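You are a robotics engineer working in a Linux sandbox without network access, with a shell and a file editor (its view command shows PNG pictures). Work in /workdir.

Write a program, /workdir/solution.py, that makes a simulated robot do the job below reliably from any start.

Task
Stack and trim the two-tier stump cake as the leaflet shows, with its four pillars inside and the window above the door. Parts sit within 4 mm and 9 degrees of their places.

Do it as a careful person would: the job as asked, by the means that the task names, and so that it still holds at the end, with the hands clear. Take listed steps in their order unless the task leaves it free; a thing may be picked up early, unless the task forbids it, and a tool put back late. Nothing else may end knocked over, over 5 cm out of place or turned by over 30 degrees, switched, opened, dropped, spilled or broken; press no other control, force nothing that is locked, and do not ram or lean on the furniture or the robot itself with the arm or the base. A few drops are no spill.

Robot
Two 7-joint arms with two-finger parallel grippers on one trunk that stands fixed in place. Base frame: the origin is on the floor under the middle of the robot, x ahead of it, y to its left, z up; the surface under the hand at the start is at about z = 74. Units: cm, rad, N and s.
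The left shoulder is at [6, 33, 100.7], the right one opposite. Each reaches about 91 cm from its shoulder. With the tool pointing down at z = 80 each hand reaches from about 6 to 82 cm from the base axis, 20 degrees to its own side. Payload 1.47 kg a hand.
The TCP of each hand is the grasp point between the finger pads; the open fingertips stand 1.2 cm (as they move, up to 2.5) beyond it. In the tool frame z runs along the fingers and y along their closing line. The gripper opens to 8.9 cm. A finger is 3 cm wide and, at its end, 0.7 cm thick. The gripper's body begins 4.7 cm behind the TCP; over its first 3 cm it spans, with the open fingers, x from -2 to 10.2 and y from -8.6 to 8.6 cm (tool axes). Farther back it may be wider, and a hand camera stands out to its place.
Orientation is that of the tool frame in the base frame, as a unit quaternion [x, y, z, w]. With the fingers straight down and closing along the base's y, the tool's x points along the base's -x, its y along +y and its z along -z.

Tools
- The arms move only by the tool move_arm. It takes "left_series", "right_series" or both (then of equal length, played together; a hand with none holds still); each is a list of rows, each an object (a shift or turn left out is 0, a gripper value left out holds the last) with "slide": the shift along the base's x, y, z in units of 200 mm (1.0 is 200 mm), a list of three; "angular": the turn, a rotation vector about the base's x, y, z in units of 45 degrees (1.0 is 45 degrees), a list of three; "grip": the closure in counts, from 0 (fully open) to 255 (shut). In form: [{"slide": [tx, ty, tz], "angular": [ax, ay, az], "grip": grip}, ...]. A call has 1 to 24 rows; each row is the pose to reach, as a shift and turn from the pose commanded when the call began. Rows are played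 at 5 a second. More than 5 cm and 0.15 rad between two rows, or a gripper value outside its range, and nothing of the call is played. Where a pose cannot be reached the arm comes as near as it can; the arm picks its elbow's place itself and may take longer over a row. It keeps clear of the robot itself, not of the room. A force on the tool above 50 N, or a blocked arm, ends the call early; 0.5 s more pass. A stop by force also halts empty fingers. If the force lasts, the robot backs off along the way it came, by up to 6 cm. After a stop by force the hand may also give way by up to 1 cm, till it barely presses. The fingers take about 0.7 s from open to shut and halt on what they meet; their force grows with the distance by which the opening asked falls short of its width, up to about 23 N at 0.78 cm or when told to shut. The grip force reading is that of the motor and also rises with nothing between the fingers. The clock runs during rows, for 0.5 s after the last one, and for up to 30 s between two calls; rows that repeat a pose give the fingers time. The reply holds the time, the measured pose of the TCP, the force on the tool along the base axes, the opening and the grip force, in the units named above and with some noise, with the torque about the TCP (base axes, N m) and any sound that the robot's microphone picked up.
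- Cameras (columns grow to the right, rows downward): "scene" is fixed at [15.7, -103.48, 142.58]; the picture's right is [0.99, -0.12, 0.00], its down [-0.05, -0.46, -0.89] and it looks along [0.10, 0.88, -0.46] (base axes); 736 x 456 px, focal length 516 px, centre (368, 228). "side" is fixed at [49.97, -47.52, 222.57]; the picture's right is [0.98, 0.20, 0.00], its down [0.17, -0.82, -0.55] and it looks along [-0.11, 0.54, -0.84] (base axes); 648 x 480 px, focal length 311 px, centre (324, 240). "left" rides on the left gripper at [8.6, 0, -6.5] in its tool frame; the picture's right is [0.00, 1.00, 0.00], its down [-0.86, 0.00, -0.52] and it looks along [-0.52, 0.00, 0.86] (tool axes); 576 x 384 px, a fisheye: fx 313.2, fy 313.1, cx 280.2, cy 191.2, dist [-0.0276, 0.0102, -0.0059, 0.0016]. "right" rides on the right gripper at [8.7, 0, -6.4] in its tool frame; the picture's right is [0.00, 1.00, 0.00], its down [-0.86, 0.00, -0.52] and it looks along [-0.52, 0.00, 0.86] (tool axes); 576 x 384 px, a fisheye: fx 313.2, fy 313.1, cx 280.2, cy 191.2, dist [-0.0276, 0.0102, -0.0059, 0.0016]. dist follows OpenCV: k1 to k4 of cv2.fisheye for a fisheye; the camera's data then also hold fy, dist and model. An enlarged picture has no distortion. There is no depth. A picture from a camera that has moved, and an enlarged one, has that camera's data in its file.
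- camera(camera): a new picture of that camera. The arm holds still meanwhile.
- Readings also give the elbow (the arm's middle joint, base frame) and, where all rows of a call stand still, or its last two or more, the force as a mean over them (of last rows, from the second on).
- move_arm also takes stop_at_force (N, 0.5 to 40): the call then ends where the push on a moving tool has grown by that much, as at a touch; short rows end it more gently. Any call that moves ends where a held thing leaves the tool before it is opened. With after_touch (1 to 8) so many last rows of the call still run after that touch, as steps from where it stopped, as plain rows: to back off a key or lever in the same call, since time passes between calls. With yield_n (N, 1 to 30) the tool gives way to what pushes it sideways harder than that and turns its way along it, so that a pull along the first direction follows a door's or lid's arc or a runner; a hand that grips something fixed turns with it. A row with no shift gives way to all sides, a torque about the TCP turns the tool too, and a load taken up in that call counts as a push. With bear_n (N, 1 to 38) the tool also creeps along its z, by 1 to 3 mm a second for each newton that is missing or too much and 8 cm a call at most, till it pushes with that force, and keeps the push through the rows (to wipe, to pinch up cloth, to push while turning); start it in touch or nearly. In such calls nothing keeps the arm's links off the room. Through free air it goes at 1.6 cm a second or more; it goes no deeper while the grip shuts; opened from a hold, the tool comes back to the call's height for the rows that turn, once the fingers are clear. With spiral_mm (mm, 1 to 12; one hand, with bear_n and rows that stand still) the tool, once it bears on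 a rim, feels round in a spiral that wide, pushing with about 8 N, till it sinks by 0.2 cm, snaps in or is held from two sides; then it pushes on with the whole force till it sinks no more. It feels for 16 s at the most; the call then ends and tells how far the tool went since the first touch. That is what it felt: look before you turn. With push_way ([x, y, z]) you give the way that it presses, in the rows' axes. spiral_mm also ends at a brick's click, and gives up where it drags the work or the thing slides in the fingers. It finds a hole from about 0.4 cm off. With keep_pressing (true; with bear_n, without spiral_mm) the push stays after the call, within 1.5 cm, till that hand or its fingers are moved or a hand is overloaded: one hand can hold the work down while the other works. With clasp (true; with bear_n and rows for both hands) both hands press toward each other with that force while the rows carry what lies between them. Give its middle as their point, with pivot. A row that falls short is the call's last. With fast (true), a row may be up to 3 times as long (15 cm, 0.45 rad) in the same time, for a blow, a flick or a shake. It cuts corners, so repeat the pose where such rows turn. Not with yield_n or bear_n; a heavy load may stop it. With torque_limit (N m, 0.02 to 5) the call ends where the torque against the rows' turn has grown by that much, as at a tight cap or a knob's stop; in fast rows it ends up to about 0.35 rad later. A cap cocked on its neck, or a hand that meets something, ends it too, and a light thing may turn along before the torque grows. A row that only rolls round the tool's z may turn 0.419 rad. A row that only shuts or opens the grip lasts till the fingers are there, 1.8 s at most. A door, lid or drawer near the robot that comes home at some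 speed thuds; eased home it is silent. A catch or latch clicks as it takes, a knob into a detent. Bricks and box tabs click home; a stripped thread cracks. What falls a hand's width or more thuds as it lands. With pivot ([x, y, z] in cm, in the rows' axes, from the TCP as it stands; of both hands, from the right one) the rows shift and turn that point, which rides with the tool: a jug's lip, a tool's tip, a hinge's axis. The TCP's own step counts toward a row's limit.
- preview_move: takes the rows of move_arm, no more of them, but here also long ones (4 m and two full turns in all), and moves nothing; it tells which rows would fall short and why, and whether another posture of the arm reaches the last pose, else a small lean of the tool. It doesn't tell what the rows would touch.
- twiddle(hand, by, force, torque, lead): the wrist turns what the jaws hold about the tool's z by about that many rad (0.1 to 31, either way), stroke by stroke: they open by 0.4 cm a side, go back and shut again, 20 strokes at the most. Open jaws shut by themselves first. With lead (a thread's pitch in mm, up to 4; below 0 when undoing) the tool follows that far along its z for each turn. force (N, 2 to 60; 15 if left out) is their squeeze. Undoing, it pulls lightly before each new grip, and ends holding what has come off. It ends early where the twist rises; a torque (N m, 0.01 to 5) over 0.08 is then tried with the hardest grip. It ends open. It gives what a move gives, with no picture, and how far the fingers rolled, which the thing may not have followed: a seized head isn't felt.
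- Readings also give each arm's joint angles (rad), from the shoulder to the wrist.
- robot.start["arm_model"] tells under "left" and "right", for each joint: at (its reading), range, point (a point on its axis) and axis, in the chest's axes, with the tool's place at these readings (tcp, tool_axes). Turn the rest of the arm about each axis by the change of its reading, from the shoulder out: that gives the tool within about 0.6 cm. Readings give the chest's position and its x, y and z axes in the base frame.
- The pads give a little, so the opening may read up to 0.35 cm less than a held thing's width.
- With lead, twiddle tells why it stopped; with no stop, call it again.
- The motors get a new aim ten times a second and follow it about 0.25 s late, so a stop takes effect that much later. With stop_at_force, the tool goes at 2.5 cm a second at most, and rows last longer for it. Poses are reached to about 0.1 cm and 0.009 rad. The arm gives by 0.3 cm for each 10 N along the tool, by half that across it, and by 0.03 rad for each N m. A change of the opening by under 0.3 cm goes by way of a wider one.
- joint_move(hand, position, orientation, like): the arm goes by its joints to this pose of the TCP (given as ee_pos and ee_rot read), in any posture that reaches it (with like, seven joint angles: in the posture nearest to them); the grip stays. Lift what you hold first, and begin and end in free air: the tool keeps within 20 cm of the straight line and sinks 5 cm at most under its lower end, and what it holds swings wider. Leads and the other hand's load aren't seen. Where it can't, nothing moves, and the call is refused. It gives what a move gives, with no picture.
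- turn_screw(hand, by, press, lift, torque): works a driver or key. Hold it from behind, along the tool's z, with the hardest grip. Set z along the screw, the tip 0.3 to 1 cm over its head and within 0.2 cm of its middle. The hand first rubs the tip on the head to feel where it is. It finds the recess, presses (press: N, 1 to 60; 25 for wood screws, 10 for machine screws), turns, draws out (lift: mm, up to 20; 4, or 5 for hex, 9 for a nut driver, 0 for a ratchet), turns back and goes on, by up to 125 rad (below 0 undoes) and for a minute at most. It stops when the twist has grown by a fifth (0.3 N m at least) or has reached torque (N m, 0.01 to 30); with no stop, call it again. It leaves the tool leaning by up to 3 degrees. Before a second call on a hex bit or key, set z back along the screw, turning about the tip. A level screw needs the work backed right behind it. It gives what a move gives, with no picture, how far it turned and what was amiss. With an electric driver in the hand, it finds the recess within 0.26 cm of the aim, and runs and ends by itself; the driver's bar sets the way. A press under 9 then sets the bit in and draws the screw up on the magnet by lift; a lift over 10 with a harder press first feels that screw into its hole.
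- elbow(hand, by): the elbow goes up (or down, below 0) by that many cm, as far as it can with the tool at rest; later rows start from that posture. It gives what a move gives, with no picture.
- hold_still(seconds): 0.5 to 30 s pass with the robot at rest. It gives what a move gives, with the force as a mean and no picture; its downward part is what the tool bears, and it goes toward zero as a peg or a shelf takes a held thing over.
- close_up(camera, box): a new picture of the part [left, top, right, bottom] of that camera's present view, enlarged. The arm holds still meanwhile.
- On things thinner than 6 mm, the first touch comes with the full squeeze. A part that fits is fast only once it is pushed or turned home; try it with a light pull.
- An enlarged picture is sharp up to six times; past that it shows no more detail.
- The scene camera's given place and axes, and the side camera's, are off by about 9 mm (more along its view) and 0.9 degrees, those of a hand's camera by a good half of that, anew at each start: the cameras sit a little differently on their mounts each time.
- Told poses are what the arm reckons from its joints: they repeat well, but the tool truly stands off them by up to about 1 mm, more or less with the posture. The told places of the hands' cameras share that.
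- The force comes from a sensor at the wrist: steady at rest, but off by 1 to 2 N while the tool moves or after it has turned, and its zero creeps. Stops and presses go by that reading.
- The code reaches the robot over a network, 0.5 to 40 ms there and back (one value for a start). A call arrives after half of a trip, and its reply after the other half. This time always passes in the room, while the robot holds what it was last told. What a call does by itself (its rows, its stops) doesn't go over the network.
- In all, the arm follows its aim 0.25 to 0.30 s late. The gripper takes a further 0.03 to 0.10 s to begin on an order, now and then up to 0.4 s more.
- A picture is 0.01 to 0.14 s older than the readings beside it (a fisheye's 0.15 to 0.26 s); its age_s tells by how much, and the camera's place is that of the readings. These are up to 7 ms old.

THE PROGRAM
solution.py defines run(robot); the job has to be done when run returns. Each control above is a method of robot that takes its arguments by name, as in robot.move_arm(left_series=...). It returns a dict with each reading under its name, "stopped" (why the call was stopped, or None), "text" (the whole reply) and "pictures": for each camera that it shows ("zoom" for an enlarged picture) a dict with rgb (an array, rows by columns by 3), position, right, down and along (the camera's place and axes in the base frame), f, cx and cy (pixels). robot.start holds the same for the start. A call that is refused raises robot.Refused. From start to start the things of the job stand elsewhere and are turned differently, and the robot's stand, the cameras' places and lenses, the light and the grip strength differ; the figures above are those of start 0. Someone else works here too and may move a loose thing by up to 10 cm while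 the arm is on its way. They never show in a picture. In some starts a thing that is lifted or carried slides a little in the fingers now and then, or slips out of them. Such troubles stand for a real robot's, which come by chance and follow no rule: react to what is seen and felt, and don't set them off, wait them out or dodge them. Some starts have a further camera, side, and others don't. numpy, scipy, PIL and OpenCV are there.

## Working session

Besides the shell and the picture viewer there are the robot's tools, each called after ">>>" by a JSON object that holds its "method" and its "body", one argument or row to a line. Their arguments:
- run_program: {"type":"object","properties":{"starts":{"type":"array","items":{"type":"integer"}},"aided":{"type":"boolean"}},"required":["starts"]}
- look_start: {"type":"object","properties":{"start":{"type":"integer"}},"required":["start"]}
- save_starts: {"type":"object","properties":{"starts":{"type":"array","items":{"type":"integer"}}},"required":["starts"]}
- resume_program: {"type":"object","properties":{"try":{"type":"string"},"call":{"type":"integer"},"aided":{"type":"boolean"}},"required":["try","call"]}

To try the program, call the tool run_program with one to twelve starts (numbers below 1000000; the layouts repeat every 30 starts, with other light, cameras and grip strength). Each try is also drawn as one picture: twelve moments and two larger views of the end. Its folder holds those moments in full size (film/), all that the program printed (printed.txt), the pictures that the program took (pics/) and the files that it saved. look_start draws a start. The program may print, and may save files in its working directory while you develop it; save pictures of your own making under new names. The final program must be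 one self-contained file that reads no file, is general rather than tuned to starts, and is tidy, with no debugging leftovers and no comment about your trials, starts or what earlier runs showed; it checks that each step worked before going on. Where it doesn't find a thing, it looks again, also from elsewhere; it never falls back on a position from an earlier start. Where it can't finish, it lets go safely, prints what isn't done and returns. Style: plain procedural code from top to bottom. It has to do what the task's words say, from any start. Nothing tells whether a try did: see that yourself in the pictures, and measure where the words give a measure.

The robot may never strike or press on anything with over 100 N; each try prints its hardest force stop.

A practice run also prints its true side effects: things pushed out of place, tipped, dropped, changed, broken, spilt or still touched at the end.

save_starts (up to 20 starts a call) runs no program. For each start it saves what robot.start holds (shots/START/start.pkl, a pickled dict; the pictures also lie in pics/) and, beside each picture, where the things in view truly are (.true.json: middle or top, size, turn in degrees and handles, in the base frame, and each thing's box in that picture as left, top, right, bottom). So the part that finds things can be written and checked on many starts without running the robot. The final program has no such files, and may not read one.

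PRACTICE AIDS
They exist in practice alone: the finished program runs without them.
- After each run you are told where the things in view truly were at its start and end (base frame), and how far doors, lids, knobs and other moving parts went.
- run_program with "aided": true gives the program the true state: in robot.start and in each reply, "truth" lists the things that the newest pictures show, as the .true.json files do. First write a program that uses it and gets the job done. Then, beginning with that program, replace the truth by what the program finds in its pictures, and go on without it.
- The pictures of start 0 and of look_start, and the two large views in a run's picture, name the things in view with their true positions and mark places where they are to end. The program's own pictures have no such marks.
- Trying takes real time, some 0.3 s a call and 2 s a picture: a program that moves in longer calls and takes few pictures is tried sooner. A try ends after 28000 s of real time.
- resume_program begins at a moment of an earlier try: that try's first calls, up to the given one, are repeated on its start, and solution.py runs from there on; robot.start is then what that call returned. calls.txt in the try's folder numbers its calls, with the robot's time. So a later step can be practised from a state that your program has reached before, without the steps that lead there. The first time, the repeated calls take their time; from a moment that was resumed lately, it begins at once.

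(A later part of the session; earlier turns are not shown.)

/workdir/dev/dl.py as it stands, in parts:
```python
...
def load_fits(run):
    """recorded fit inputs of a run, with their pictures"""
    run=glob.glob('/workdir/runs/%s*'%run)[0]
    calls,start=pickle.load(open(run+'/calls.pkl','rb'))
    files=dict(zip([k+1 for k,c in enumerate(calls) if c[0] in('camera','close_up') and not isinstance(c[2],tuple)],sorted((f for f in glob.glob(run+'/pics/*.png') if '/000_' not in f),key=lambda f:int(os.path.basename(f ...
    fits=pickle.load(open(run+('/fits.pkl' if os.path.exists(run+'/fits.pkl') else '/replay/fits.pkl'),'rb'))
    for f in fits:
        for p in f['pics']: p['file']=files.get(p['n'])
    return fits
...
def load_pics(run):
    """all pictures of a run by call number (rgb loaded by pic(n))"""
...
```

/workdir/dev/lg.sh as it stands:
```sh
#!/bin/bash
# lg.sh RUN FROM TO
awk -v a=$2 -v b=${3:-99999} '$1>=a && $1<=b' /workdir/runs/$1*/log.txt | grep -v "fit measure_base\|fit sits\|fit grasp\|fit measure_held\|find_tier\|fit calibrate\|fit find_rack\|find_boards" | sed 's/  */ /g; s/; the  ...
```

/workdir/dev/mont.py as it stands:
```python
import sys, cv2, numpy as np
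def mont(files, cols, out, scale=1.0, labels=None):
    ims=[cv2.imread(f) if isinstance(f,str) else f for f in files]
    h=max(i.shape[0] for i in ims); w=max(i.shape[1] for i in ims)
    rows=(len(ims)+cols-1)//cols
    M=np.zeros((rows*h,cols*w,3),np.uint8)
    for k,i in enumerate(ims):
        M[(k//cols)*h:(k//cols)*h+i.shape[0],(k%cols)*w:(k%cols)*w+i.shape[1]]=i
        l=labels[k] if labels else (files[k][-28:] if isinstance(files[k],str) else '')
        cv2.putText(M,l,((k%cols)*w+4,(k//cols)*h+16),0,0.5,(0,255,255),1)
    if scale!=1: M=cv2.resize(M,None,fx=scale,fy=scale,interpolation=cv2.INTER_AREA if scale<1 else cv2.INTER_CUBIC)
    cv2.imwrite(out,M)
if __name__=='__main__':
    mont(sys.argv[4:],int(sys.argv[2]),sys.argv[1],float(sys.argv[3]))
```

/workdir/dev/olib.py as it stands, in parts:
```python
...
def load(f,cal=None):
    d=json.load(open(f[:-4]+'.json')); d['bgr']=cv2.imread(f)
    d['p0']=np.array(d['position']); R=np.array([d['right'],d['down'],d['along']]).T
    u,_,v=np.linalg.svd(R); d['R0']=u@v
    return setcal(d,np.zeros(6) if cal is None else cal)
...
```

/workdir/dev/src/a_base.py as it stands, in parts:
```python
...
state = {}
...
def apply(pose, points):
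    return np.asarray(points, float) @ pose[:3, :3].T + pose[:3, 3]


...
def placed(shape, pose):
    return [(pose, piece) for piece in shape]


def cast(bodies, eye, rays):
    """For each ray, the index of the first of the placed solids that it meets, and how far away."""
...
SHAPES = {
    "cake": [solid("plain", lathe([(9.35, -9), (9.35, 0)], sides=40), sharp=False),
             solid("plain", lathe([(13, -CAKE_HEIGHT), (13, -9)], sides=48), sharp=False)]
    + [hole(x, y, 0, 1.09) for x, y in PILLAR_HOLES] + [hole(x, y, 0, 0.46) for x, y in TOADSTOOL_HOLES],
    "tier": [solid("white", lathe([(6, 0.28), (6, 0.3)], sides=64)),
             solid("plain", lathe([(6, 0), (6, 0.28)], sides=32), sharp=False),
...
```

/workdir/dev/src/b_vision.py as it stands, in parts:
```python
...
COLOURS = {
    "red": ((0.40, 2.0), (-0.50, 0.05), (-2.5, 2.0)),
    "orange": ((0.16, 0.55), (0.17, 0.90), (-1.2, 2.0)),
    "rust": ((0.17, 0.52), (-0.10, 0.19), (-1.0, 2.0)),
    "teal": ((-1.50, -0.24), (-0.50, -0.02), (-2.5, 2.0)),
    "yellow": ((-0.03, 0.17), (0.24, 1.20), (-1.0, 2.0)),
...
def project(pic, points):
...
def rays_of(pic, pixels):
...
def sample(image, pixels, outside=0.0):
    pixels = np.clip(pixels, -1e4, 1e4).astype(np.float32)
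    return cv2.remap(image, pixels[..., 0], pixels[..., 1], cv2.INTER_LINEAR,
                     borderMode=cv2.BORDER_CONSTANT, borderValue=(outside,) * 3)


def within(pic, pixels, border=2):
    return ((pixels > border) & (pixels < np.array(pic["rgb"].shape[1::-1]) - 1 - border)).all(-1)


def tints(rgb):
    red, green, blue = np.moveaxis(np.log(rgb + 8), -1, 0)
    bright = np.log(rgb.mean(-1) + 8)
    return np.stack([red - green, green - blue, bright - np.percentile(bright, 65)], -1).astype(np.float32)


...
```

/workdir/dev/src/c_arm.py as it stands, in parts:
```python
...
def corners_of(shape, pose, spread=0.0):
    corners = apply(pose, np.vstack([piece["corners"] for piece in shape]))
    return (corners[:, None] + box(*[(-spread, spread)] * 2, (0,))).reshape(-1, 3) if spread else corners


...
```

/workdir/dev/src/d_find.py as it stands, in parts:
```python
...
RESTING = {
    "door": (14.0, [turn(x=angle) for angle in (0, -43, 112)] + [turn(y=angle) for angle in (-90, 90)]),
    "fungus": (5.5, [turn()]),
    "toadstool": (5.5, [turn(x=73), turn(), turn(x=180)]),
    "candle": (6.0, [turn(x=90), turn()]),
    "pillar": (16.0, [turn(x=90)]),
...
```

```bash
cd /workdir/dev && cat > t15.py <<'E'
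from dl import *
import collections
S=collections.defaultdict(list)
for st in (0,1,2,3,4,7,11,14,17,19):
    run='015_start%d'%st
    run_dir='/workdir/runs/'+run
    pic,ns,calls=load_pics(run+'/../'+run)
    fits=pickle.load(open(run_dir+'/fits.pkl','rb'))
    last=0
    for f in fits:
        if not f['who'].startswith('grasp') or not isinstance(f['kind'],str) or f['q']<0.7: continue
        shape=SHAPES[f['kind']]
        for n in [n for n in ns if n<=f['n'] and (n>f['n']-22 or (n<90 and f['kind'] in RESTING))]:
            p=pic(n)
            c=apply(f['out'],shape[0]['middle'])
            if n<=f['n']-22 or True:
                name=dict(door='door',fungus='fungus',toadstool='toadstool',pillar='pillar',tier='small',candle='candle')[f['kind']]
                if not any(name in t['name'] and norm(np.array(t['centre'])[:2]-c[:2])<2.5 for t in p['truth']): continue
            flat=project(p,corners_of(shape,f['out']))
            if not within(p,flat).all(): continue
            xs,ys=np.meshgrid(*[np.linspace(a,b,40) for a,b in zip(flat.min(0),flat.max(0))])
            px=np.stack([xs,ys],-1).reshape(1,-1,2)
            first=cast(placed(shape,f['out'])+f['others']+p['fingers'],p['pose'][:3,3],rays_of(p,px[0]))[0].reshape(40,40)
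            t=sample(tints(p['rgb'])-state['table tint'][p['hand']].astype(np.float32),px)[0].reshape(40,40,3)
            for i,piece in enumerate(shape):
                if piece['colour'] in COLOURS:
                    m=ndimage.binary_erosion(first==i,iterations=2)
                    if m.sum()>12: S[f['kind'],piece['colour'],p['dist'] is None].append(np.r_[np.median(t[m],0),st,n])
pickle.dump(dict(S),open('/tmp/S.pkl','wb'))
for k,v in sorted(S.items()):
    v=np.array(v); print(k,len(v)); print('   ',np.percentile(v[:,:3],[0,5,50,95,100],axis=0).T.round(2).tolist())
E
OMP_NUM_THREADS=1 python3 t15.py
```

```text
('candle', 'yellow', False) 68
    [[0.04, 0.07, 0.1, 0.12, 0.14], [0.06, 0.22, 0.42, 0.47, 0.48], [-0.37, -0.35, -0.29, -0.2, -0.14]]
('candle', 'yellow', True) 23
    [[0.08, 0.09, 0.11, 0.14, 0.14], [0.3, 0.32, 0.43, 0.51, 0.52], [-0.55, -0.55, -0.28, -0.03, 0.01]]
('door', 'teal', False) 39
    [[-0.57, -0.56, -0.44, -0.03, -0.01], [-0.21, -0.2, -0.15, -0.0, 0.02], [-0.68, -0.67, -0.52, -0.08, 0.09]]
('door', 'teal', True) 39
    [[-0.6, -0.57, -0.45, -0.33, -0.21], [-0.24, -0.21, -0.16, -0.11, -0.11], [-0.73, -0.68, -0.51, -0.31, -0.22]]
('fungus', 'orange', False) 134
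    [[-0.08, 0.18, 0.27, 0.3, 0.32], [-0.09, 0.14, 0.3, 0.42, 0.51], [-0.48, -0.2, -0.12, 0.03, 0.14]]
('fungus', 'orange', True) 115
    [[-0.11, 0.23, 0.28, 0.31, 0.32], [-0.2, 0.13, 0.28, 0.4, 0.43], [-1.08, -0.29, -0.16, -0.04, -0.01]]
('fungus', 'rust', False) 126
    [[-0.03, 0.1, 0.3, 0.38, 0.42], [-0.07, -0.06, 0.09, 0.26, 0.32], [-0.5, -0.46, -0.34, -0.09, 0.02]]
('fungus', 'rust', True) 114
    [[0.05, 0.18, 0.29, 0.36, 0.39], [-0.12, -0.08, 0.01, 0.12, 0.38], [-0.63, -0.53, -0.38, -0.25, -0.16]]
('pillar', 'white', False) 67
    [[-0.09, -0.08, -0.05, -0.02, 0.01], [-0.15, -0.15, -0.09, -0.06, 0.0], [-0.22, -0.19, -0.11, -0.04, -0.0]]
('pillar', 'white', True) 39
    [[-0.1, -0.08, -0.05, -0.03, -0.02], [-0.17, -0.13, -0.1, -0.07, -0.07], [-0.39, -0.25, -0.05, 0.07, 0.12]]
('tier', 'white', True) 25
    [[-0.12, -0.12, -0.11, -0.1, -0.1], [-0.21, -0.21, -0.19, -0.17, -0.17], [-0.23, -0.13, -0.01, 0.16, 0.18]]
('toadstool', 'red', False) 47
    [[-0.0, 0.02, 0.56, 0.69, 0.72], [-0.15, -0.15, -0.12, -0.01, 0.0], [-0.69, -0.65, -0.42, -0.31, -0.13]]
('toadstool', 'red', True) 53
    [[0.05, 0.31, 0.64, 0.73, 0.79], [-0.19, -0.17, -0.14, -0.11, -0.05], [-0.67, -0.64, -0.48, -0.37, -0.33]]
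('toadstool', 'white', False) 42
    [[-0.11, -0.1, -0.09, -0.0, 0.0], [-0.18, -0.18, -0.16, -0.02, 0.01], [-0.33, -0.17, 0.2, 0.36, 0.36]]
('toadstool', 'white', True) 52
    [[-0.11, -0.11, -0.1, -0.07, 0.54], [-0.19, -0.17, -0.16, -0.12, 0.03], [-0.41, 0.01, 0.22, 0.33, 0.39]]
```

```bash
cd /workdir/dev && cat > t16.py <<'E'
import pickle,numpy as np,cv2
S=pickle.load(open('/tmp/S.pkl','rb'))
im=np.full((700,1100,3),255,np.uint8)
U=lambda a,b:(int(480+a*700),int(440-b*750))
for a in np.arange(-0.6,0.9,0.1):
    cv2.line(im,U(a,-1),U(a,1),(225,)*3); cv2.putText(im,'%.1f'%a,(U(a,0)[0]-10,690),0,0.4,(0,0,0))
for b in np.arange(-0.3,0.6,0.1):
    cv2.line(im,U(-1,b),U(1,b),(225,)*3); cv2.putText(im,'%.1f'%b,(2,U(0,b)[1]),0,0.4,(0,0,0))
C=dict(yellow=(0,190,220),teal=(150,150,0),orange=(0,130,255),rust=(40,40,110),white=(130,130,130),red=(0,0,255))
for (k,c,z),v in S.items():
    for r in v: cv2.circle(im,U(r[0],r[1]),3,C[c],-1 if z else 1)
cv2.imwrite('/workdir/pics/m1.png',im)
for key in (('fungus','orange',True),('toadstool','red',True),('door','teal',True)):
    v=np.array(S[key]); o=np.argsort(v[:,1] if key[0]=='fungus' else abs(v[:,0]))[:9]; print(key); print(v[o].round(2))
E
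python3 t16.py
```

```text
('fungus', 'orange', True)
[[-1.100e-01 -2.000e-01 -1.080e+00  0.000e+00  8.300e+01]
 [ 2.000e-01  5.000e-02 -4.000e-02  7.000e+00  4.120e+02]
 [ 3.100e-01  6.000e-02 -5.000e-01  4.000e+00  2.700e+01]
 [ 2.000e-01  6.000e-02 -4.000e-02  7.000e+00  1.175e+03]
 [ 2.000e-01  7.000e-02 -4.000e-02  7.000e+00  5.840e+02]
 [ 2.300e-01  1.300e-01 -1.000e-02  7.000e+00  9.780e+02]
 [ 2.400e-01  1.300e-01 -1.200e-01  7.000e+00  1.077e+03]
 [ 2.300e-01  1.300e-01 -1.000e-02  7.000e+00  7.810e+02]
 [ 2.400e-01  1.400e-01 -1.300e-01  7.000e+00  5.110e+02]]
('toadstool', 'red', True)
[[ 5.00e-02 -1.60e-01 -6.40e-01  1.90e+01  4.30e+01]
 [ 1.20e-01 -1.30e-01 -6.70e-01  4.00e+00  7.00e+00]
 [ 1.40e-01 -5.00e-02 -3.60e-01  4.00e+00  4.20e+01]
 [ 4.20e-01 -6.00e-02 -3.70e-01  1.10e+01  3.72e+02]
 [ 5.50e-01 -1.90e-01 -6.30e-01  1.70e+01  4.32e+02]
 [ 5.60e-01 -1.20e-01 -5.00e-01  2.00e+00  3.86e+02]
 [ 5.60e-01 -1.60e-01 -5.10e-01  0.00e+00  4.68e+02]
 [ 5.70e-01 -1.50e-01 -5.50e-01  4.00e+00  3.82e+02]
 [ 5.80e-01 -1.60e-01 -5.70e-01  1.90e+01  3.81e+02]]
('door', 'teal', True)
[[-2.10e-01 -1.30e-01 -4.30e-01  1.40e+01  2.38e+02]
 [-3.00e-01 -1.10e-01 -5.10e-01  7.00e+00  2.17e+02]
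 [-3.30e-01 -1.10e-01 -5.50e-01  7.00e+00  3.10e+02]
 [-3.60e-01 -1.50e-01 -5.30e-01  4.00e+00  2.03e+02]
 [-3.70e-01 -1.10e-01 -5.10e-01  2.00e+00  2.14e+02]
 [-3.70e-01 -1.40e-01 -4.70e-01  1.10e+01  2.10e+02]
 [-3.80e-01 -1.10e-01 -5.60e-01  2.00e+00  2.40e+02]
 [-3.90e-01 -1.30e-01 -4.20e-01  4.00e+00  2.06e+02]
 [-3.90e-01 -1.80e-01 -5.20e-01  1.70e+01  2.44e+02]]
```

View /workdir/pics/m1.png

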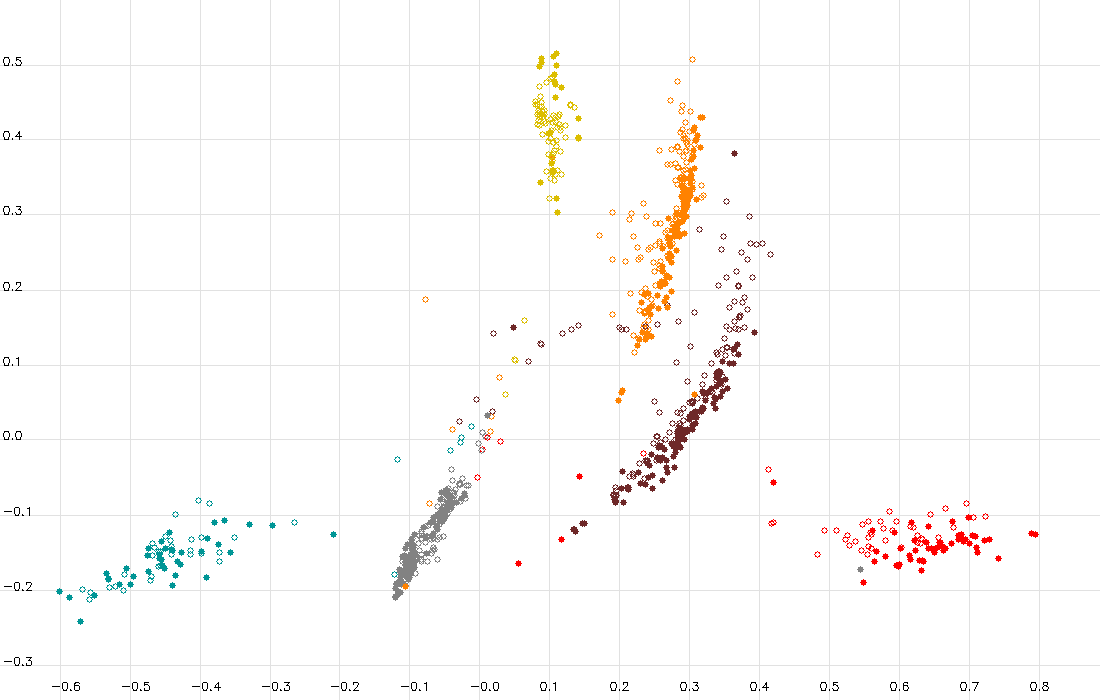

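```bash
cd /workdir/dev && cat > t17.py <<'E'
from dl import *
import re
ims=[];lab=[]
for st in (0,1,2,4,7,11,14,17,19):
    run='015_start%d'%st
    pic,ns,calls=load_pics(run+'/../'+run)
    L=open('/workdir/runs/'+run+'/log.txt').read().split('\n')
    kind=None;k=0;first=False
    for l in L:
        if '===' in l: kind=l.split()[-1]; first=True; k+=kind=='fungus'
        if kind=='fungus' and first and 'measure_held ->' in l:
            first=False
            n=int(l.split()[0]); 
            if st in(0,1,7,14): ims.append(cv2.imread(pic(n)['file'])); lab.append('%d %d f%d'%(st,n,k))
mont(ims,3,'/workdir/pics/m1.png',0.62,lab); print(lab)
E
OMP_NUM_THREADS=1 python3 t17.py
```

```text
Traceback (most recent call last):
  File "/workdir/dev/t17.py", line 14, in <module>
    if st in(0,1,7,14): ims.append(cv2.imread(pic(n)['file'])); lab.append('%d %d f%d'%(st,n,k))
                                              ~~~^^^
  File "/workdir/dev/dl.py", line 53, in pic
    p=P[n]; p['file']=files[n]
      ~^^^
KeyError: 268
```

```bash
cd /workdir/dev && sed -i "s#run=glob.glob('/workdir/runs/%s\*'%run)\[0\]#run=sorted(glob.glob('/workdir/runs/%s*'%run))[0]#" dl.py && sed -i 's#/workdir/runs/\$1\*/log.txt#$(ls -d /workdir/runs/$1* | head -1)/log.txt#' lg.sh && grep -c sorted dl.py && OMP_NUM_THREADS=1 python3 t17.py && OMP_NUM_THREADS=1 python3 t15.py | grep -A1 "True" && python3 t16.py >/dev/null && cp ../pics/m1.png ../pics/m2.png && OMP_NUM_THREADS=1 python3 t17.py
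```

```text
6
['0 265 f1', '0 346 f2', '0 423 f3', '1 268 f1', '1 296 f2', '1 381 f3', '7 360 f1', '7 424 f2', '14 329 f1', '14 401 f2', '14 439 f3']
('candle', 'yellow', True) 26
    [[0.08, 0.09, 0.11, 0.14, 0.14], [0.3, 0.33, 0.46, 0.51, 0.52], [-0.55, -0.55, -0.24, -0.03, 0.01]]
--
('door', 'teal', True) 42
    [[-0.6, -0.57, -0.45, -0.33, -0.21], [-0.24, -0.21, -0.16, -0.11, -0.11], [-0.73, -0.68, -0.52, -0.32, -0.22]]
--
('fungus', 'orange', True) 129
    [[-0.11, 0.21, 0.28, 0.31, 0.32], [-0.2, 0.13, 0.28, 0.4, 0.43], [-1.08, -0.29, -0.16, -0.04, -0.01]]
--
('fungus', 'rust', True) 128
    [[0.05, 0.17, 0.3, 0.36, 0.39], [-0.12, -0.09, 0.01, 0.12, 0.38], [-0.63, -0.54, -0.39, -0.23, -0.16]]
--
('pillar', 'white', True) 43
    [[-0.1, -0.08, -0.05, -0.03, -0.02], [-0.17, -0.13, -0.1, -0.07, -0.07], [-0.39, -0.25, -0.03, 0.09, 0.12]]
('tier', 'white', True) 28
    [[-0.12, -0.12, -0.11, -0.1, -0.1], [-0.21, -0.21, -0.19, -0.17, -0.17], [-0.23, -0.17, 0.0, 0.16, 0.18]]
--
('toadstool', 'red', True) 59
    [[0.05, 0.39, 0.65, 0.73, 0.79], [-0.19, -0.17, -0.14, -0.11, -0.05], [-0.68, -0.64, -0.49, -0.37, -0.33]]
--
('toadstool', 'white', True) 58
    [[-0.11, -0.11, -0.1, -0.07, 0.54], [-0.19, -0.18, -0.16, -0.12, 0.03], [-0.41, 0.02, 0.23, 0.33, 0.39]]
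['0 265 f1', '0 346 f2', '0 423 f3', '1 268 f1', '1 296 f2', '1 381 f3', '7 360 f1', '7 424 f2', '14 329 f1', '14 401 f2', '14 439 f3']
```

View /workdir/pics/m1.png

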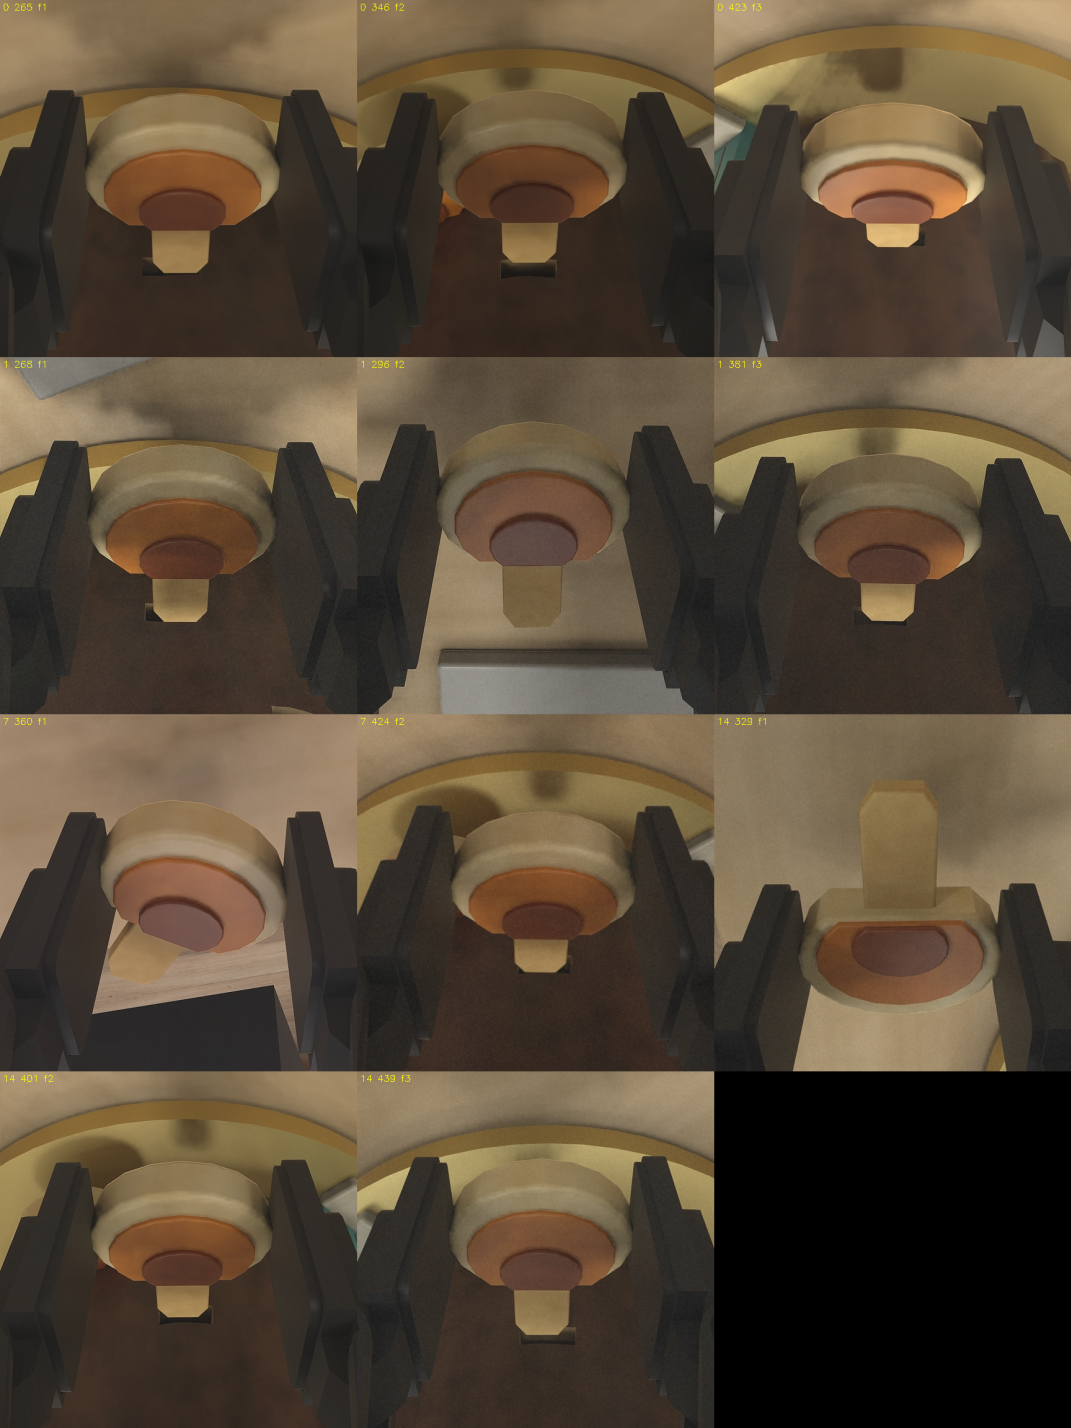

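```bash
cd /workdir/dev && cat > t18.py <<'E'
import re,glob,numpy as np,ast
for want in ('door','f1','f2','f3'):
  print(want)
  for st in (0,1,2,3,4,7,11,14,17,19):
    L=open('/workdir/runs/015_start%d/log.txt'%st).read().split('\n')
    kind=None;k=0;row={}
    for l in L:
        if '===' in l:
            kind=l.split()[-1]; k+=kind=='fungus'; kind='f%d'%k if kind=='fungus' else kind; pokes=0
        if kind!=want: continue
        if 'plan_for ->' in l: hand=l.split()[4]
        if 'fit measure_base' in l: row['base']=l.split('measure_base')[1].split('sup')[0]
        if 'measure_base ->' in l: row['berr']=l.split('ERR')[-1].split('yaw')[0]
        if 'fit measure_held' in l: row['held']=re.split(r'measure_held\+?',l)[1].split('sup')[0]
        if 'stop touch 2.5' in l or 'stop touch 4' in l: pokes+=1
        if 'sits ->' in l: print(' ',st,hand[0],pokes,'sits',l.split('->')[1].split('ERR')[0][6:],'| base',row['base'],row['berr'],'| held',row['held'])
E
python3 t18.py
```

```text
door
  0 l 0 sits [0.04, -0.23, -0.16, -1.1, 0.5, 0.5]  | base  [0.0, -0.1, 0.01, -0.0, -0.0, 0.0]   [-0.03, 0.28, 0.04]  | held  [0.03, -0.04, -0.06, 0.1, -0.0, -0.1] 
  1 l 1 sits [0.03, -0.12, 0.12, 0.5, 0.4, 0.3]  | base  [0.07, -0.01, 0.03, -0.0, 0.0, 0.2]   [-0.06, 0.12, 0.04]  | held  [-0.04, -0.03, -0.09, -0.0, -0.2, 0.2] 
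  2 r 1 sits [-0.05, -0.1, 0.05, 0.2, -0.0, -0.1]  | base  [0.02, -0.0, 0.02, -0.0, 0.0, -0.1]   [-0.08, -0.13, 0.02]  | held  [0.01, -0.02, -0.06, 0.0, -0.1, 0.2] 
  3 l 0 sits [0.13, 0.13, -0.11, -0.7, -0.4, -0.4]  | base  [0.06, 0.02, 0.03, -0.0, 0.0, -0.3]   [-0.17, 0.04, 0.05]  | held  [0.03, -0.06, -0.06, -0.1, -0.1, 0.3] 
  4 l 0 sits [0.0, 0.09, -0.1, -0.5, 0.2, -0.2]  | base  [0.01, 0.0, 0.02, -0.0, 0.0, -0.4]   [0.03, 0.14, 0.05]  | held  [-0.02, -0.02, -0.08, 0.0, -0.2, -0.1] 
  7 l 20 sits [-0.03, -0.15, 0.01, -0.3, -0.6, 0.5]  | base  [0.0, -0.02, 0.01, -0.0, -0.0, 0.0]   [0.05, 0.14, 0.14]  | held  [-0.03, 0.12, -0.03, -0.0, -0.1, -0.1] 
  11 l 0 sits [0.05, 0.06, -0.06, 0.3, -0.8, -0.5]  | base  [-0.01, -0.07, 0.02, -0.0, 0.0, -0.1]   [-0.24, -0.0, 0.05]  | held  [0.04, -0.05, -0.02, -0.1, 0.1, 0.3] 
  14 r 1 sits [-0.04, -0.07, 0.1, 0.6, 0.2, 0.7]  | base  [-0.0, -0.02, 0.02, -0.0, -0.0, 0.0]   [-0.01, -0.11, 0.12]  | held  [-0.05, -0.06, -0.03, -0.0, -0.0, 0.2] 
  17 l 1 sits [0.09, -0.11, 0.09, 0.7, 0.0, 0.1]  | base  [0.02, 0.03, 0.05, -0.0, 0.0, 0.3]   [-0.08, -0.2, 0.08]  | held  [-0.01, -0.05, -0.04, 0.1, -0.2, -0.0] 
  19 r 0 sits [0.05, -0.0, -0.02, -0.2, -0.1, 0.1]  | base  [-0.04, -0.02, 0.0, -0.0, -0.0, 0.1]   [-0.07, -0.04, 0.04]  | held  [-0.08, -0.12, -0.16, 0.4, -0.0, 0.1] 
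f1
  0 r 0 sits [0.06, -0.01, -0.07, 2.2, -0.1, -0.2]  | base  [0.03, 0.07, 0.04, -0.0, 0.0, -0.0]   [-0.05, 0.21, 0.07]  | held  [-0.03, 0.12, -0.07, -0.1, -0.3, -0.1] 
  1 r 0 sits [-0.02, 0.04, -0.08, 2.4, 0.2, -0.2]  | base  [-0.0, 0.02, 0.02, -0.0, 0.0, -0.2]   [-0.04, 0.12, 0.07]  | held  [-0.25, 0.01, -0.14, -0.1, 0.1, -0.1] 
  2 r 1 sits [-0.02, -0.01, -0.04, 2.2, 0.1, -0.4]  | base  [0.02, 0.09, 0.02, -0.0, 0.0, 0.0]   [0.01, -0.15, 0.04]  | held  [0.01, -0.04, 0.01, -0.0, 0.3, 0.1] 
  3 r 0 sits [0.07, 0.1, -0.14, 2.5, 0.2, -0.2]  | base  [-0.02, -0.01, 0.01, -0.0, 0.0, 0.4]   [-0.18, 0.06, 0.07]  | held  [-0.04, 0.08, -0.06, -0.1, -0.1, -0.0] 
  4 r 0 sits [0.02, 0.0, -0.06, 2.1, -0.1, -0.5]  | base  [-0.0, 0.06, 0.02, -0.0, 0.0, 0.4]   [0.09, 0.15, 0.07]  | held  [-0.11, -0.03, -0.08, 0.0, 0.1, -0.2] 
  7 r 1 sits [-0.0, -0.0, -0.13, 2.1, -0.1, -0.4]  | base  [0.11, 0.09, -0.02, 0.0, -0.0, -0.6]   [0.14, 0.03, 0.12]  | held  [-0.08, -0.15, -0.09, 0.1, -0.0, 0.2] 
  11 r 0 sits [0.06, -0.02, -0.03, 2.4, -2.5, -1.0]  | base  [-0.03, 0.04, 0.03, -0.0, 0.0, 0.1]   [-0.2, 0.03, 0.08]  | held  [0.08, 0.12, 0.07, -0.1, -0.1, -0.3] 
  14 r 1 sits [0.01, 0.01, -0.05, 2.3, 0.1, -0.4]  | base  [0.02, -0.02, -0.0, 0.0, 0.0, -0.1]   [-0.03, -0.12, 0.12]  | held  [-0.04, 0.09, -0.06, 0.0, -0.0, -0.1] 
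  17 r 0 sits [0.06, 0.06, -0.07, 2.2, -0.1, -0.2]  | base  [-0.03, -0.03, -0.01, 0.0, -0.0, -0.3]   [-0.11, -0.16, 0.07]  | held  [0.06, 0.07, 0.03, 0.0, -0.1, -0.3] 
  19 r 0 sits [0.0, 0.02, -0.07, 2.0, 0.1, -0.3]  | base  [0.1, 0.02, 0.01, -0.0, 0.0, -0.1]   [-0.05, -0.14, 0.05]  | held  [0.09, -0.05, 0.07, -0.0, -0.0, 0.1] 
f2
  0 r 0 sits [0.0, 0.04, -0.01, 2.5, -0.1, 0.0]  | base  [0.02, -0.04, -0.01, 0.0, -0.0, -0.0]   [-0.07, 0.25, 0.06]  | held  [0.06, -0.02, 0.04, 0.0, 0.2, 0.1] 
  1 r 1 sits [-0.02, 0.0, -0.06, 2.5, 0.4, -0.0]  | base  [0.0, -0.01, 0.01, -0.0, 0.0, 0.1]   [-0.05, 0.12, 0.07]  | held  [-0.08, 0.01, -0.08, -0.1, -0.1, 0.0] 
  2 r 0 sits [-0.06, -0.07, -0.01, 2.4, -0.2, 0.1]  | base  [-0.01, -0.09, 0.01, -0.0, 0.0, 0.0]   [-0.08, -0.13, 0.05]  | held  [0.01, -0.04, -0.03, -0.1, -0.2, -0.1] 
  3 r 0 sits [0.03, -0.02, 0.03, 2.4, 0.1, -0.4]  | base  [-0.05, -0.01, 0.01, -0.0, 0.0, -0.0]   [-0.19, 0.11, 0.08]  | held  [-0.05, 0.07, -0.09, -0.0, -0.3, -0.0] 
  4 l 0 sits [0.01, 0.06, -0.09, 2.0, -1.1, -1.7]  | base  [0.03, -0.06, 0.0, -0.0, 0.0, -0.4]   [0.03, 0.11, 0.08]  | held  [-0.06, 0.01, -0.09, -0.0, -0.3, -0.1] 
  11 r 1 sits [0.01, 0.02, -0.02, 2.5, 0.2, -0.3]  | base  [0.02, -0.0, 0.01, -0.0, 0.0, -0.0]   [-0.2, 0.0, 0.09]  | held  [0.01, 0.02, -0.01, 0.0, -0.1, -0.1] 
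  14 l 0 sits [0.03, 0.02, -0.01, 2.3, 0.1, -0.3]  | base  [-0.03, -0.03, 0.0, -0.0, 0.0, -0.0]   [-0.06, -0.1, 0.12]  | held  [-0.01, 0.01, -0.0, -0.0, 0.1, 0.0] 
  17 l 0 sits [0.01, -0.03, -0.02, 2.3, 0.5, 0.1]  | base  [0.03, 0.08, 0.0, -0.0, 0.0, 0.3]   [-0.03, -0.19, 0.08]  | held  [-0.0, -0.17, -0.03, -0.0, -0.2, 0.3] 
  19 r 0 sits [0.04, 0.01, -0.01, 2.3, 0.1, -0.2]  | base  [-0.02, -0.02, -0.01, 0.0, -0.0, -0.0]   [-0.07, -0.12, 0.04]  | held  [0.05, -0.07, 0.04, 0.0, 0.3, 0.1] 
f3
  0 l 3 sits [-0.01, -0.1, -0.05, 2.3, -0.1, 0.3]  | base  [-0.04, -0.0, 0.0, -0.0, -0.0, 0.1]   [-0.03, 0.26, 0.07]  | held  [-0.04, -0.1, -0.06, 0.0, -0.3, 0.2] 
  1 r 0 sits [0.0, -0.11, -0.08, 2.4, 0.0, 0.5]  | base  [-0.05, -0.01, -0.01, 0.0, 0.0, -0.0]   [-0.06, 0.17, 0.06]  | held  [-0.08, 0.05, -0.09, -0.1, -0.2, -0.0] 
  2 l 0 sits [-0.1, -0.09, -0.05, 2.2, -0.1, 0.6]  | base  [-0.06, 0.0, 0.01, -0.0, 0.0, -0.1]   [-0.08, -0.07, 0.06]  | held  [-0.02, -0.05, -0.03, 0.0, -0.0, 0.1] 
  4 r 0 sits [0.01, -0.05, -0.12, 2.3, -0.2, 0.2]  | base  [-0.06, 0.02, -0.0, 0.0, -0.0, 0.4]   [0.05, 0.18, 0.07]  | held  [-0.02, 0.21, -0.02, 0.0, -0.0, -0.1] 
  11 l 0 sits [0.02, -0.06, -0.07, 2.4, -0.2, 0.6]  | base  [-0.01, -0.05, -0.0, -0.0, 0.0, -0.1]   [-0.25, 0.01, 0.09]  | held  [-0.0, -0.07, 0.01, -0.0, 0.1, 0.0] 
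  14 r 0 sits [0.0, -0.01, -0.03, 2.4, -0.1, 0.4]  | base  [-0.02, 0.02, 0.01, -0.0, -0.0, 0.0]   [-0.04, -0.08, 0.13]  | held  [-0.09, -0.1, -0.07, 0.0, 0.0, 0.1] 
  17 r 0 sits [0.08, -0.1, -0.07, 2.4, -0.4, 0.3]  | base  [-0.03, -0.03, -0.0, 0.0, -0.0, -0.4]   [-0.07, -0.16, 0.07]  | held  [-0.01, -0.01, -0.02, 0.0, -0.1, -0.1] 
  19 l 0 sits [0.05, -0.06, -0.03, 2.6, -0.4, 0.3]  | base  [-0.06, -0.01, 0.01, -0.0, 0.0, -0.1]   [-0.09, -0.06, 0.05]  | held  [-0.02, -0.03, -0.07, 0.1, -0.4, -0.2] 
```

```bash
cd /workdir/dev && grep -h "calibrate ->" ../runs/015_start*/log.txt | cut -c12-; head -32 ../runs/015_start7/log.txt | cut -c1-140; ./lg.sh 015_start7 195 345
```

```text
calibrate -> right [54.75, 4.52, 84.22] h-175.8 t0.0 mount [-0.42, 0.71, -0.34, 0.4, 0.2, 0.0]
calibrate -> left [54.7, 4.41, 84.16] h-175.8 t0.0 mount [-0.06, -0.09, -0.24, 0.1, 0.1, -0.2]
calibrate -> right [46.46, -4.84, 84.22] h-92.2 t0.0 mount [-0.32, 0.45, 0.43, 0.4, -0.1, -0.1]
calibrate -> left [46.32, -4.93, 84.15] h-92.0 t0.0 mount [0.2, -0.1, 0.17, 0.5, -0.3, 0.1]
calibrate -> right [58.18, 6.19, 84.24] h-88.2 t0.0 mount [0.77, 0.1, -0.95, -0.6, -0.4, -0.4]
calibrate -> left [58.39, 6.23, 84.19] h-88.2 t0.0 mount [-0.53, -0.46, -0.78, -0.3, -0.4, 0.2]
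calibrate -> right [62.67, 4.91, 84.29] h-89.6 t0.0 mount [0.3, 0.34, -0.7, -0.2, 0.3, -0.2]
calibrate -> left [62.62, 5.04, 84.13] h-89.7 t0.0 mount [0.12, -0.12, 0.21, -0.3, -0.1, 0.4]
calibrate -> right [53.91, 3.84, 84.19] h-88.5 t0.0 mount [0.28, 0.02, 0.27, 0.2, -0.0, 0.3]
calibrate -> left [53.97, 3.97, 84.19] h-88.3 t0.0 mount [-0.94, -0.67, 1.45, 0.6, 0.1, 0.1]
calibrate -> right [61.94, 5.69, 84.22] h-87.0 t0.0 mount [0.05, -0.43, -1.52, -0.3, 0.1, -0.1]
calibrate -> left [61.92, 5.67, 84.14] h-87.2 t0.0 mount [-0.11, -0.79, 0.55, -0.2, 0.0, -0.1]
calibrate -> right [59.83, 3.89, 84.19] h-90.5 t0.0 mount [0.36, -0.38, -0.48, 0.1, -0.0, 0.2]
calibrate -> left [59.81, 3.99, 84.13] h-90.6 t0.0 mount [-0.43, 0.29, 0.35, -0.2, 0.4, 0.2]
calibrate -> right [52.53, -9.92, 84.22] h-89.9 t0.0 mount [0.11, -0.25, 0.14, 0.5, 0.2, 0.0]
calibrate -> left [52.59, -9.98, 84.21] h-90.2 t0.0 mount [0.36, -0.15, 0.43, 0.1, 0.0, -0.1]
calibrate -> right [52.05, 0.03, 84.21] h-88.9 t0.0 mount [0.57, 0.18, 0.04, -0.2, 0.5, -0.1]
calibrate -> left [51.9, -0.02, 84.18] h-89.2 t0.0 mount [-0.11, 0.53, 0.0, -0.1, -0.5, -0.4]
calibrate -> right [51.94, 3.67, 84.22] h-90.1 t0.0 mount [0.69, -0.22, 0.01, 0.2, 0.3, -0.2]
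calibrate -> left [51.98, 3.72, 83.93] h-89.7 t0.0 mount [-0.04, 0.28, 1.0, -0.2, 0.1, -0.9]
   0     0 find_tier -> cake [52.2, 3.0, 84.2] h-90.0 t0.0 0.82
   0     0 find_leaflet -> [68.2, 3.5, 74.0] h0.0 t0.0
   4     6  fit calibrate [-0.02, -0.12, 0.27, 0.3, -0.2, -0.5] sup 1.00
   8    11  fit calibrate [0.16, 0.11, 0.26, -0.5, -0.1, -0.1] sup 1.00
  11    13  fit calibrate [0.03, -0.01, -0.27, -0.4, -0.3, -0.3] sup 1.00
  14    18  fit calibrate [0.42, 0.24, 0.48, -0.0, 0.3, -0.3] sup 1.00
  17    21  fit calibrate [0.16, 0.03, -0.08, -0.3, 0.2, -0.7] sup 1.00
  20    25  fit calibrate [0.13, 0.12, -0.19, -0.4, 0.5, -0.4] sup 1.00
  20    25 calibrate -> right [51.94, 3.67, 84.22] h-90.1 t0.0 mount [0.69, -0.22, 0.01, 0.2, 0.3, -0.2]
  28    38  fit calibrate [-0.08, -0.01, 0.7, -0.3, -0.1, -0.5] sup 1.00
  31    41  fit calibrate [-0.01, -0.07, 0.25, -0.5, 0.1, -0.4] sup 1.00
  34    44  fit calibrate [0.12, -0.06, 0.21, -0.2, 0.0, -0.5] sup 1.00
  38    50  fit calibrate [-0.09, -0.01, 0.14, 0.6, -0.2, -0.2] sup 1.00
  41    53  fit calibrate [0.25, 0.18, 0.56, -0.4, -0.3, -0.6] sup 1.00
  44    56  fit calibrate [0.18, -0.22, 0.69, -0.3, 0.1, -0.6] sup 1.00
  44    56 calibrate -> left [51.98, 3.72, 83.93] h-89.7 t0.0 mount [-0.04, 0.28, 1.0, -0.2, 0.1, -0.9]
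  44    56 take_stock 
  65    82  find_tier -> cake [51.94, 3.67, 84.22] h-90.1 t0.0 0.78
  65    82  find_tier -> tier [58.1, -26.0, 78.02] h-72.5 t0.0 0.76
  65    82   fit find_rack [0.34, 0.11, 0.0, 0.0, 0.0, -2.2] sup 0.29
  65    82  find_rack -> [58.01, 31.26, 74.02] h-92.2 t0.0
  65    82  find_leaflet -> [68.44, 3.67, 74.02] h0.0 t0.0
  65    82  find_boards -> [('[43.5, 30.0, 74.02] h90.0 t0.0', [10.2, 10.2]), ('[44.79, -25.38, 74.02] h83.9 t0.0', [24.3, 10.3])]
  65    82  recognise -> door [56.32, 48.81, 76.69] h-68.3 t2.4 0.38 n3
  65    82  recognise -> fungus [39.62, -25.1, 75.37] h74.9 t2.9 0.31 n4
  65    82  recognise -> fungus [34.08, -36.47, 74.59] h41.7 t3.2 0.43 n3
  65    82  recognise -> fungus [33.65, -13.26, 74.64] h89.6 t2.5 0.38 n3
  65    82  recognise -> toadstool [40.77, 20.55, 74.53] h-166.2 t69.5 0.28 n4
  65    82  recognise -> toadstool [34.35, 16.73, 74.98] h-104.3 t72.7 0.29 n4
  65    82 fit_part === pillar
  65    82  plan_for -> left fam0 c2.1 final True w3.0 pick [61.11, 38.94, 84.57] h-2.2 t180.0 put [56.15, 5.77, 85.27] h-15.1 t180.0
  72   106   fit grasp+ [-0.18, -0.06, 0.0, 0.1, -0.0, -0.0] sup 0.90
 196 310 measure_base -> True ERR [0.16, 0.05, 0.04] yaw -90/-90 tilt 0/0
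 198 313 measure_held -> True ERR [0.29, -0.08, -0.04] yaw -92/-89 tilt 0/1
 201 318 feel_in -> in at [0.04, 0.0, 0.39, 0.2, 0.1, -0.1]
 202 320 stop touch 3 [55.79, 3.17, 88.69] F [-0.4, -0.3, -2.6]
 202 320 push_home -> True end [0.04, 0.06, -0.0, 0.1, 0.0, -0.1]
 206 325 sits -> home [0.1, 0.04, 0.04, 0.2, 0.2, 0.8] ERR [0.3, -0.07, 0.08] yaw -89/-90 tilt 0/0
 206 325 fit_part === door
 217 338 recognise -> door [56.46, 48.58, 76.64] h-68.2 t2.2 0.69 n2
 217 338 plan_for -> left fam2 c6.0 final True w5.0 pick [54.6, 47.81, 77.49] h-158.5 t171.0 put [40.63, 3.67, 78.85] h179.9 t170.0
 226 355 grasp -> True open 3.40 gf 18.3 at [56.63, 48.83, 76.67] h-67.3 t2.2 ERR [0.23, 0.33, -0.03] yaw -67/-69 tilt 2/0
 231 365 measure_base -> True ERR [0.08, 0.13, 0.1] yaw -90/-90 tilt 0/0
 235 371 measure_held -> True ERR [0.13, 0.21, -0.08] yaw -90/-92 tilt 0/2
 238 376 stop touch 2.5 [37.92, 3.48, 79.0] F [-0.5, -0.1, -0.4]
 240 377 measure_held -> True ERR [0.28, 0.15, 0.06] yaw -90/-92 tilt 0/2
 242 381 stop touch 2.5 [37.96, 3.37, 79.01] F [-0.8, 0.0, -0.5]
 244 382 measure_held -> True ERR [0.14, 0.23, 0.28] yaw -90/-92 tilt 0/1
 245 384 stop touch 4 [37.38, 3.36, 78.74] F [0.3, 0.2, 0.3]
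 246 385 stop touch 2.5 [37.51, 3.43, 78.78] F [0.0, -0.1, -0.1]
 248 386 measure_held -> True ERR [0.06, 0.15, 0.24] yaw -90/-91 tilt 0/2
 251 391 stop touch 2.5 [37.93, 3.36, 78.95] F [-0.5, -0.3, -0.4]
 253 393 measure_held -> True ERR [0.12, 0.23, 0.28] yaw -90/-91 tilt 0/2
 254 394 stop touch 4 [37.39, 3.32, 78.78] F [-0.2, 0.1, 0.7]
 255 395 stop touch 2.5 [37.51, 3.42, 78.77] F [0.2, 0.2, 0.3]
 257 397 measure_held -> True ERR [0.08, 0.23, 0.25] yaw -90/-91 tilt 0/2
 260 401 stop touch 2.5 [37.94, 3.41, 79.18] F [-0.7, -0.3, -0.5]
 261 403 feel_in -> FAILED
 266 409 measure_base -> True ERR [0.07, 0.14, 0.13] yaw -90/-90 tilt 0/0
 270 415 measure_held -> True ERR [0.09, 0.19, 0.18] yaw -89/-91 tilt 0/2
 272 417 stop touch 4 [37.14, 3.45, 78.78] F [-0.2, 0.2, 0.0]
 273 421 stop touch 2.5 [38.17, 3.4, 78.79] F [-0.2, 0.2, -0.2]
 275 422 measure_held -> True ERR [0.12, 0.2, 0.24] yaw -90/-91 tilt 0/2
 277 425 stop touch 2.5 [37.95, 3.41, 78.94] F [-0.6, 0.0, 0.0]
 279 427 measure_held -> True ERR [0.14, 0.25, 0.2] yaw -89/-91 tilt 0/2
 280 428 stop touch 4 [37.3, 3.38, 78.77] F [-0.2, 0.1, -0.4]
 281 431 stop touch 2.5 [37.98, 3.41, 78.79] F [0.0, 0.4, 0.5]
 283 432 measure_held -> True ERR [0.11, 0.16, 0.25] yaw -89/-91 tilt 0/2
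 285 436 stop touch 2.5 [37.96, 3.51, 79.05] F [-0.6, 0.0, -0.2]
 287 437 measure_held -> True ERR [0.13, 0.17, 0.23] yaw -90/-91 tilt 0/2
 288 439 stop touch 4 [37.4, 3.41, 78.77] F [-0.2, 0.2, 0.1]
 289 440 stop touch 2.5 [37.4, 3.41, 78.77] F [0.2, 0.0, 0.7]
 291 441 measure_held -> True ERR [0.07, 0.21, 0.24] yaw -90/-91 tilt 0/2
 294 446 stop touch 2.5 [37.94, 3.43, 79.2] F [-0.5, 0.2, -0.5]
 295 448 feel_in -> FAILED
 296 448 insert -> FALSE
 296 448 set_down [56.63, 48.83, 76.67] h-67.3 t2.2
 300 457 measure_held -> True ERR [-0.03, 0.3, 0.25] yaw -67/-69 tilt 2/2
 302 461 stop touch 2.5 [55.04, 47.91, 77.67] F [0.1, 0.1, 0.0]
 310 471 recognise -> door [56.7, 48.7, 76.8] h-67.9 t1.4 0.81 n2
 310 471 plan_for -> left fam3 c5.4 final True w4.4 pick [54.83, 47.92, 77.61] h-158.1 t170.1 put [40.54, 3.66, 78.94] h-179.6 t170.0
 319 487 grasp -> True open 3.36 gf 17.1 at [56.75, 48.88, 76.81] h-67.0 t1.1 ERR [0.05, 0.29, 0.11] yaw -67/-69 tilt 1/0
 324 497 measure_base -> True ERR [0.05, 0.14, 0.14] yaw -90/-90 tilt 0/0
 328 503 measure_held -> True ERR [0.2, 0.12, 0.15] yaw -89/-91 tilt 0/1
 331 508 stop touch 2.5 [38.2, 3.49, 78.89] F [0.1, -0.1, -1.7]
 331 508 feel_in -> in at [-0.01, -2.33, -0.07, -0.0, 0.1, 0.1]
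 332 509 stop touch 4 [38.16, 3.47, 78.92] F [-0.7, 0.4, -1.0]
 335 514 stop touch 3 [40.5, 3.53, 78.86] F [1.7, 1.7, -0.1]
 335 514 push_home -> True end [-0.04, -0.02, -0.08, 0.5, 0.1, 0.1]
 338 518 sits -> home [-0.03, -0.15, 0.01, -0.3, -0.6, 0.5] ERR [0.1, 0.09, 0.25] yaw -89/-90 tilt 1/0
 338 518 fit_part === fungus
```

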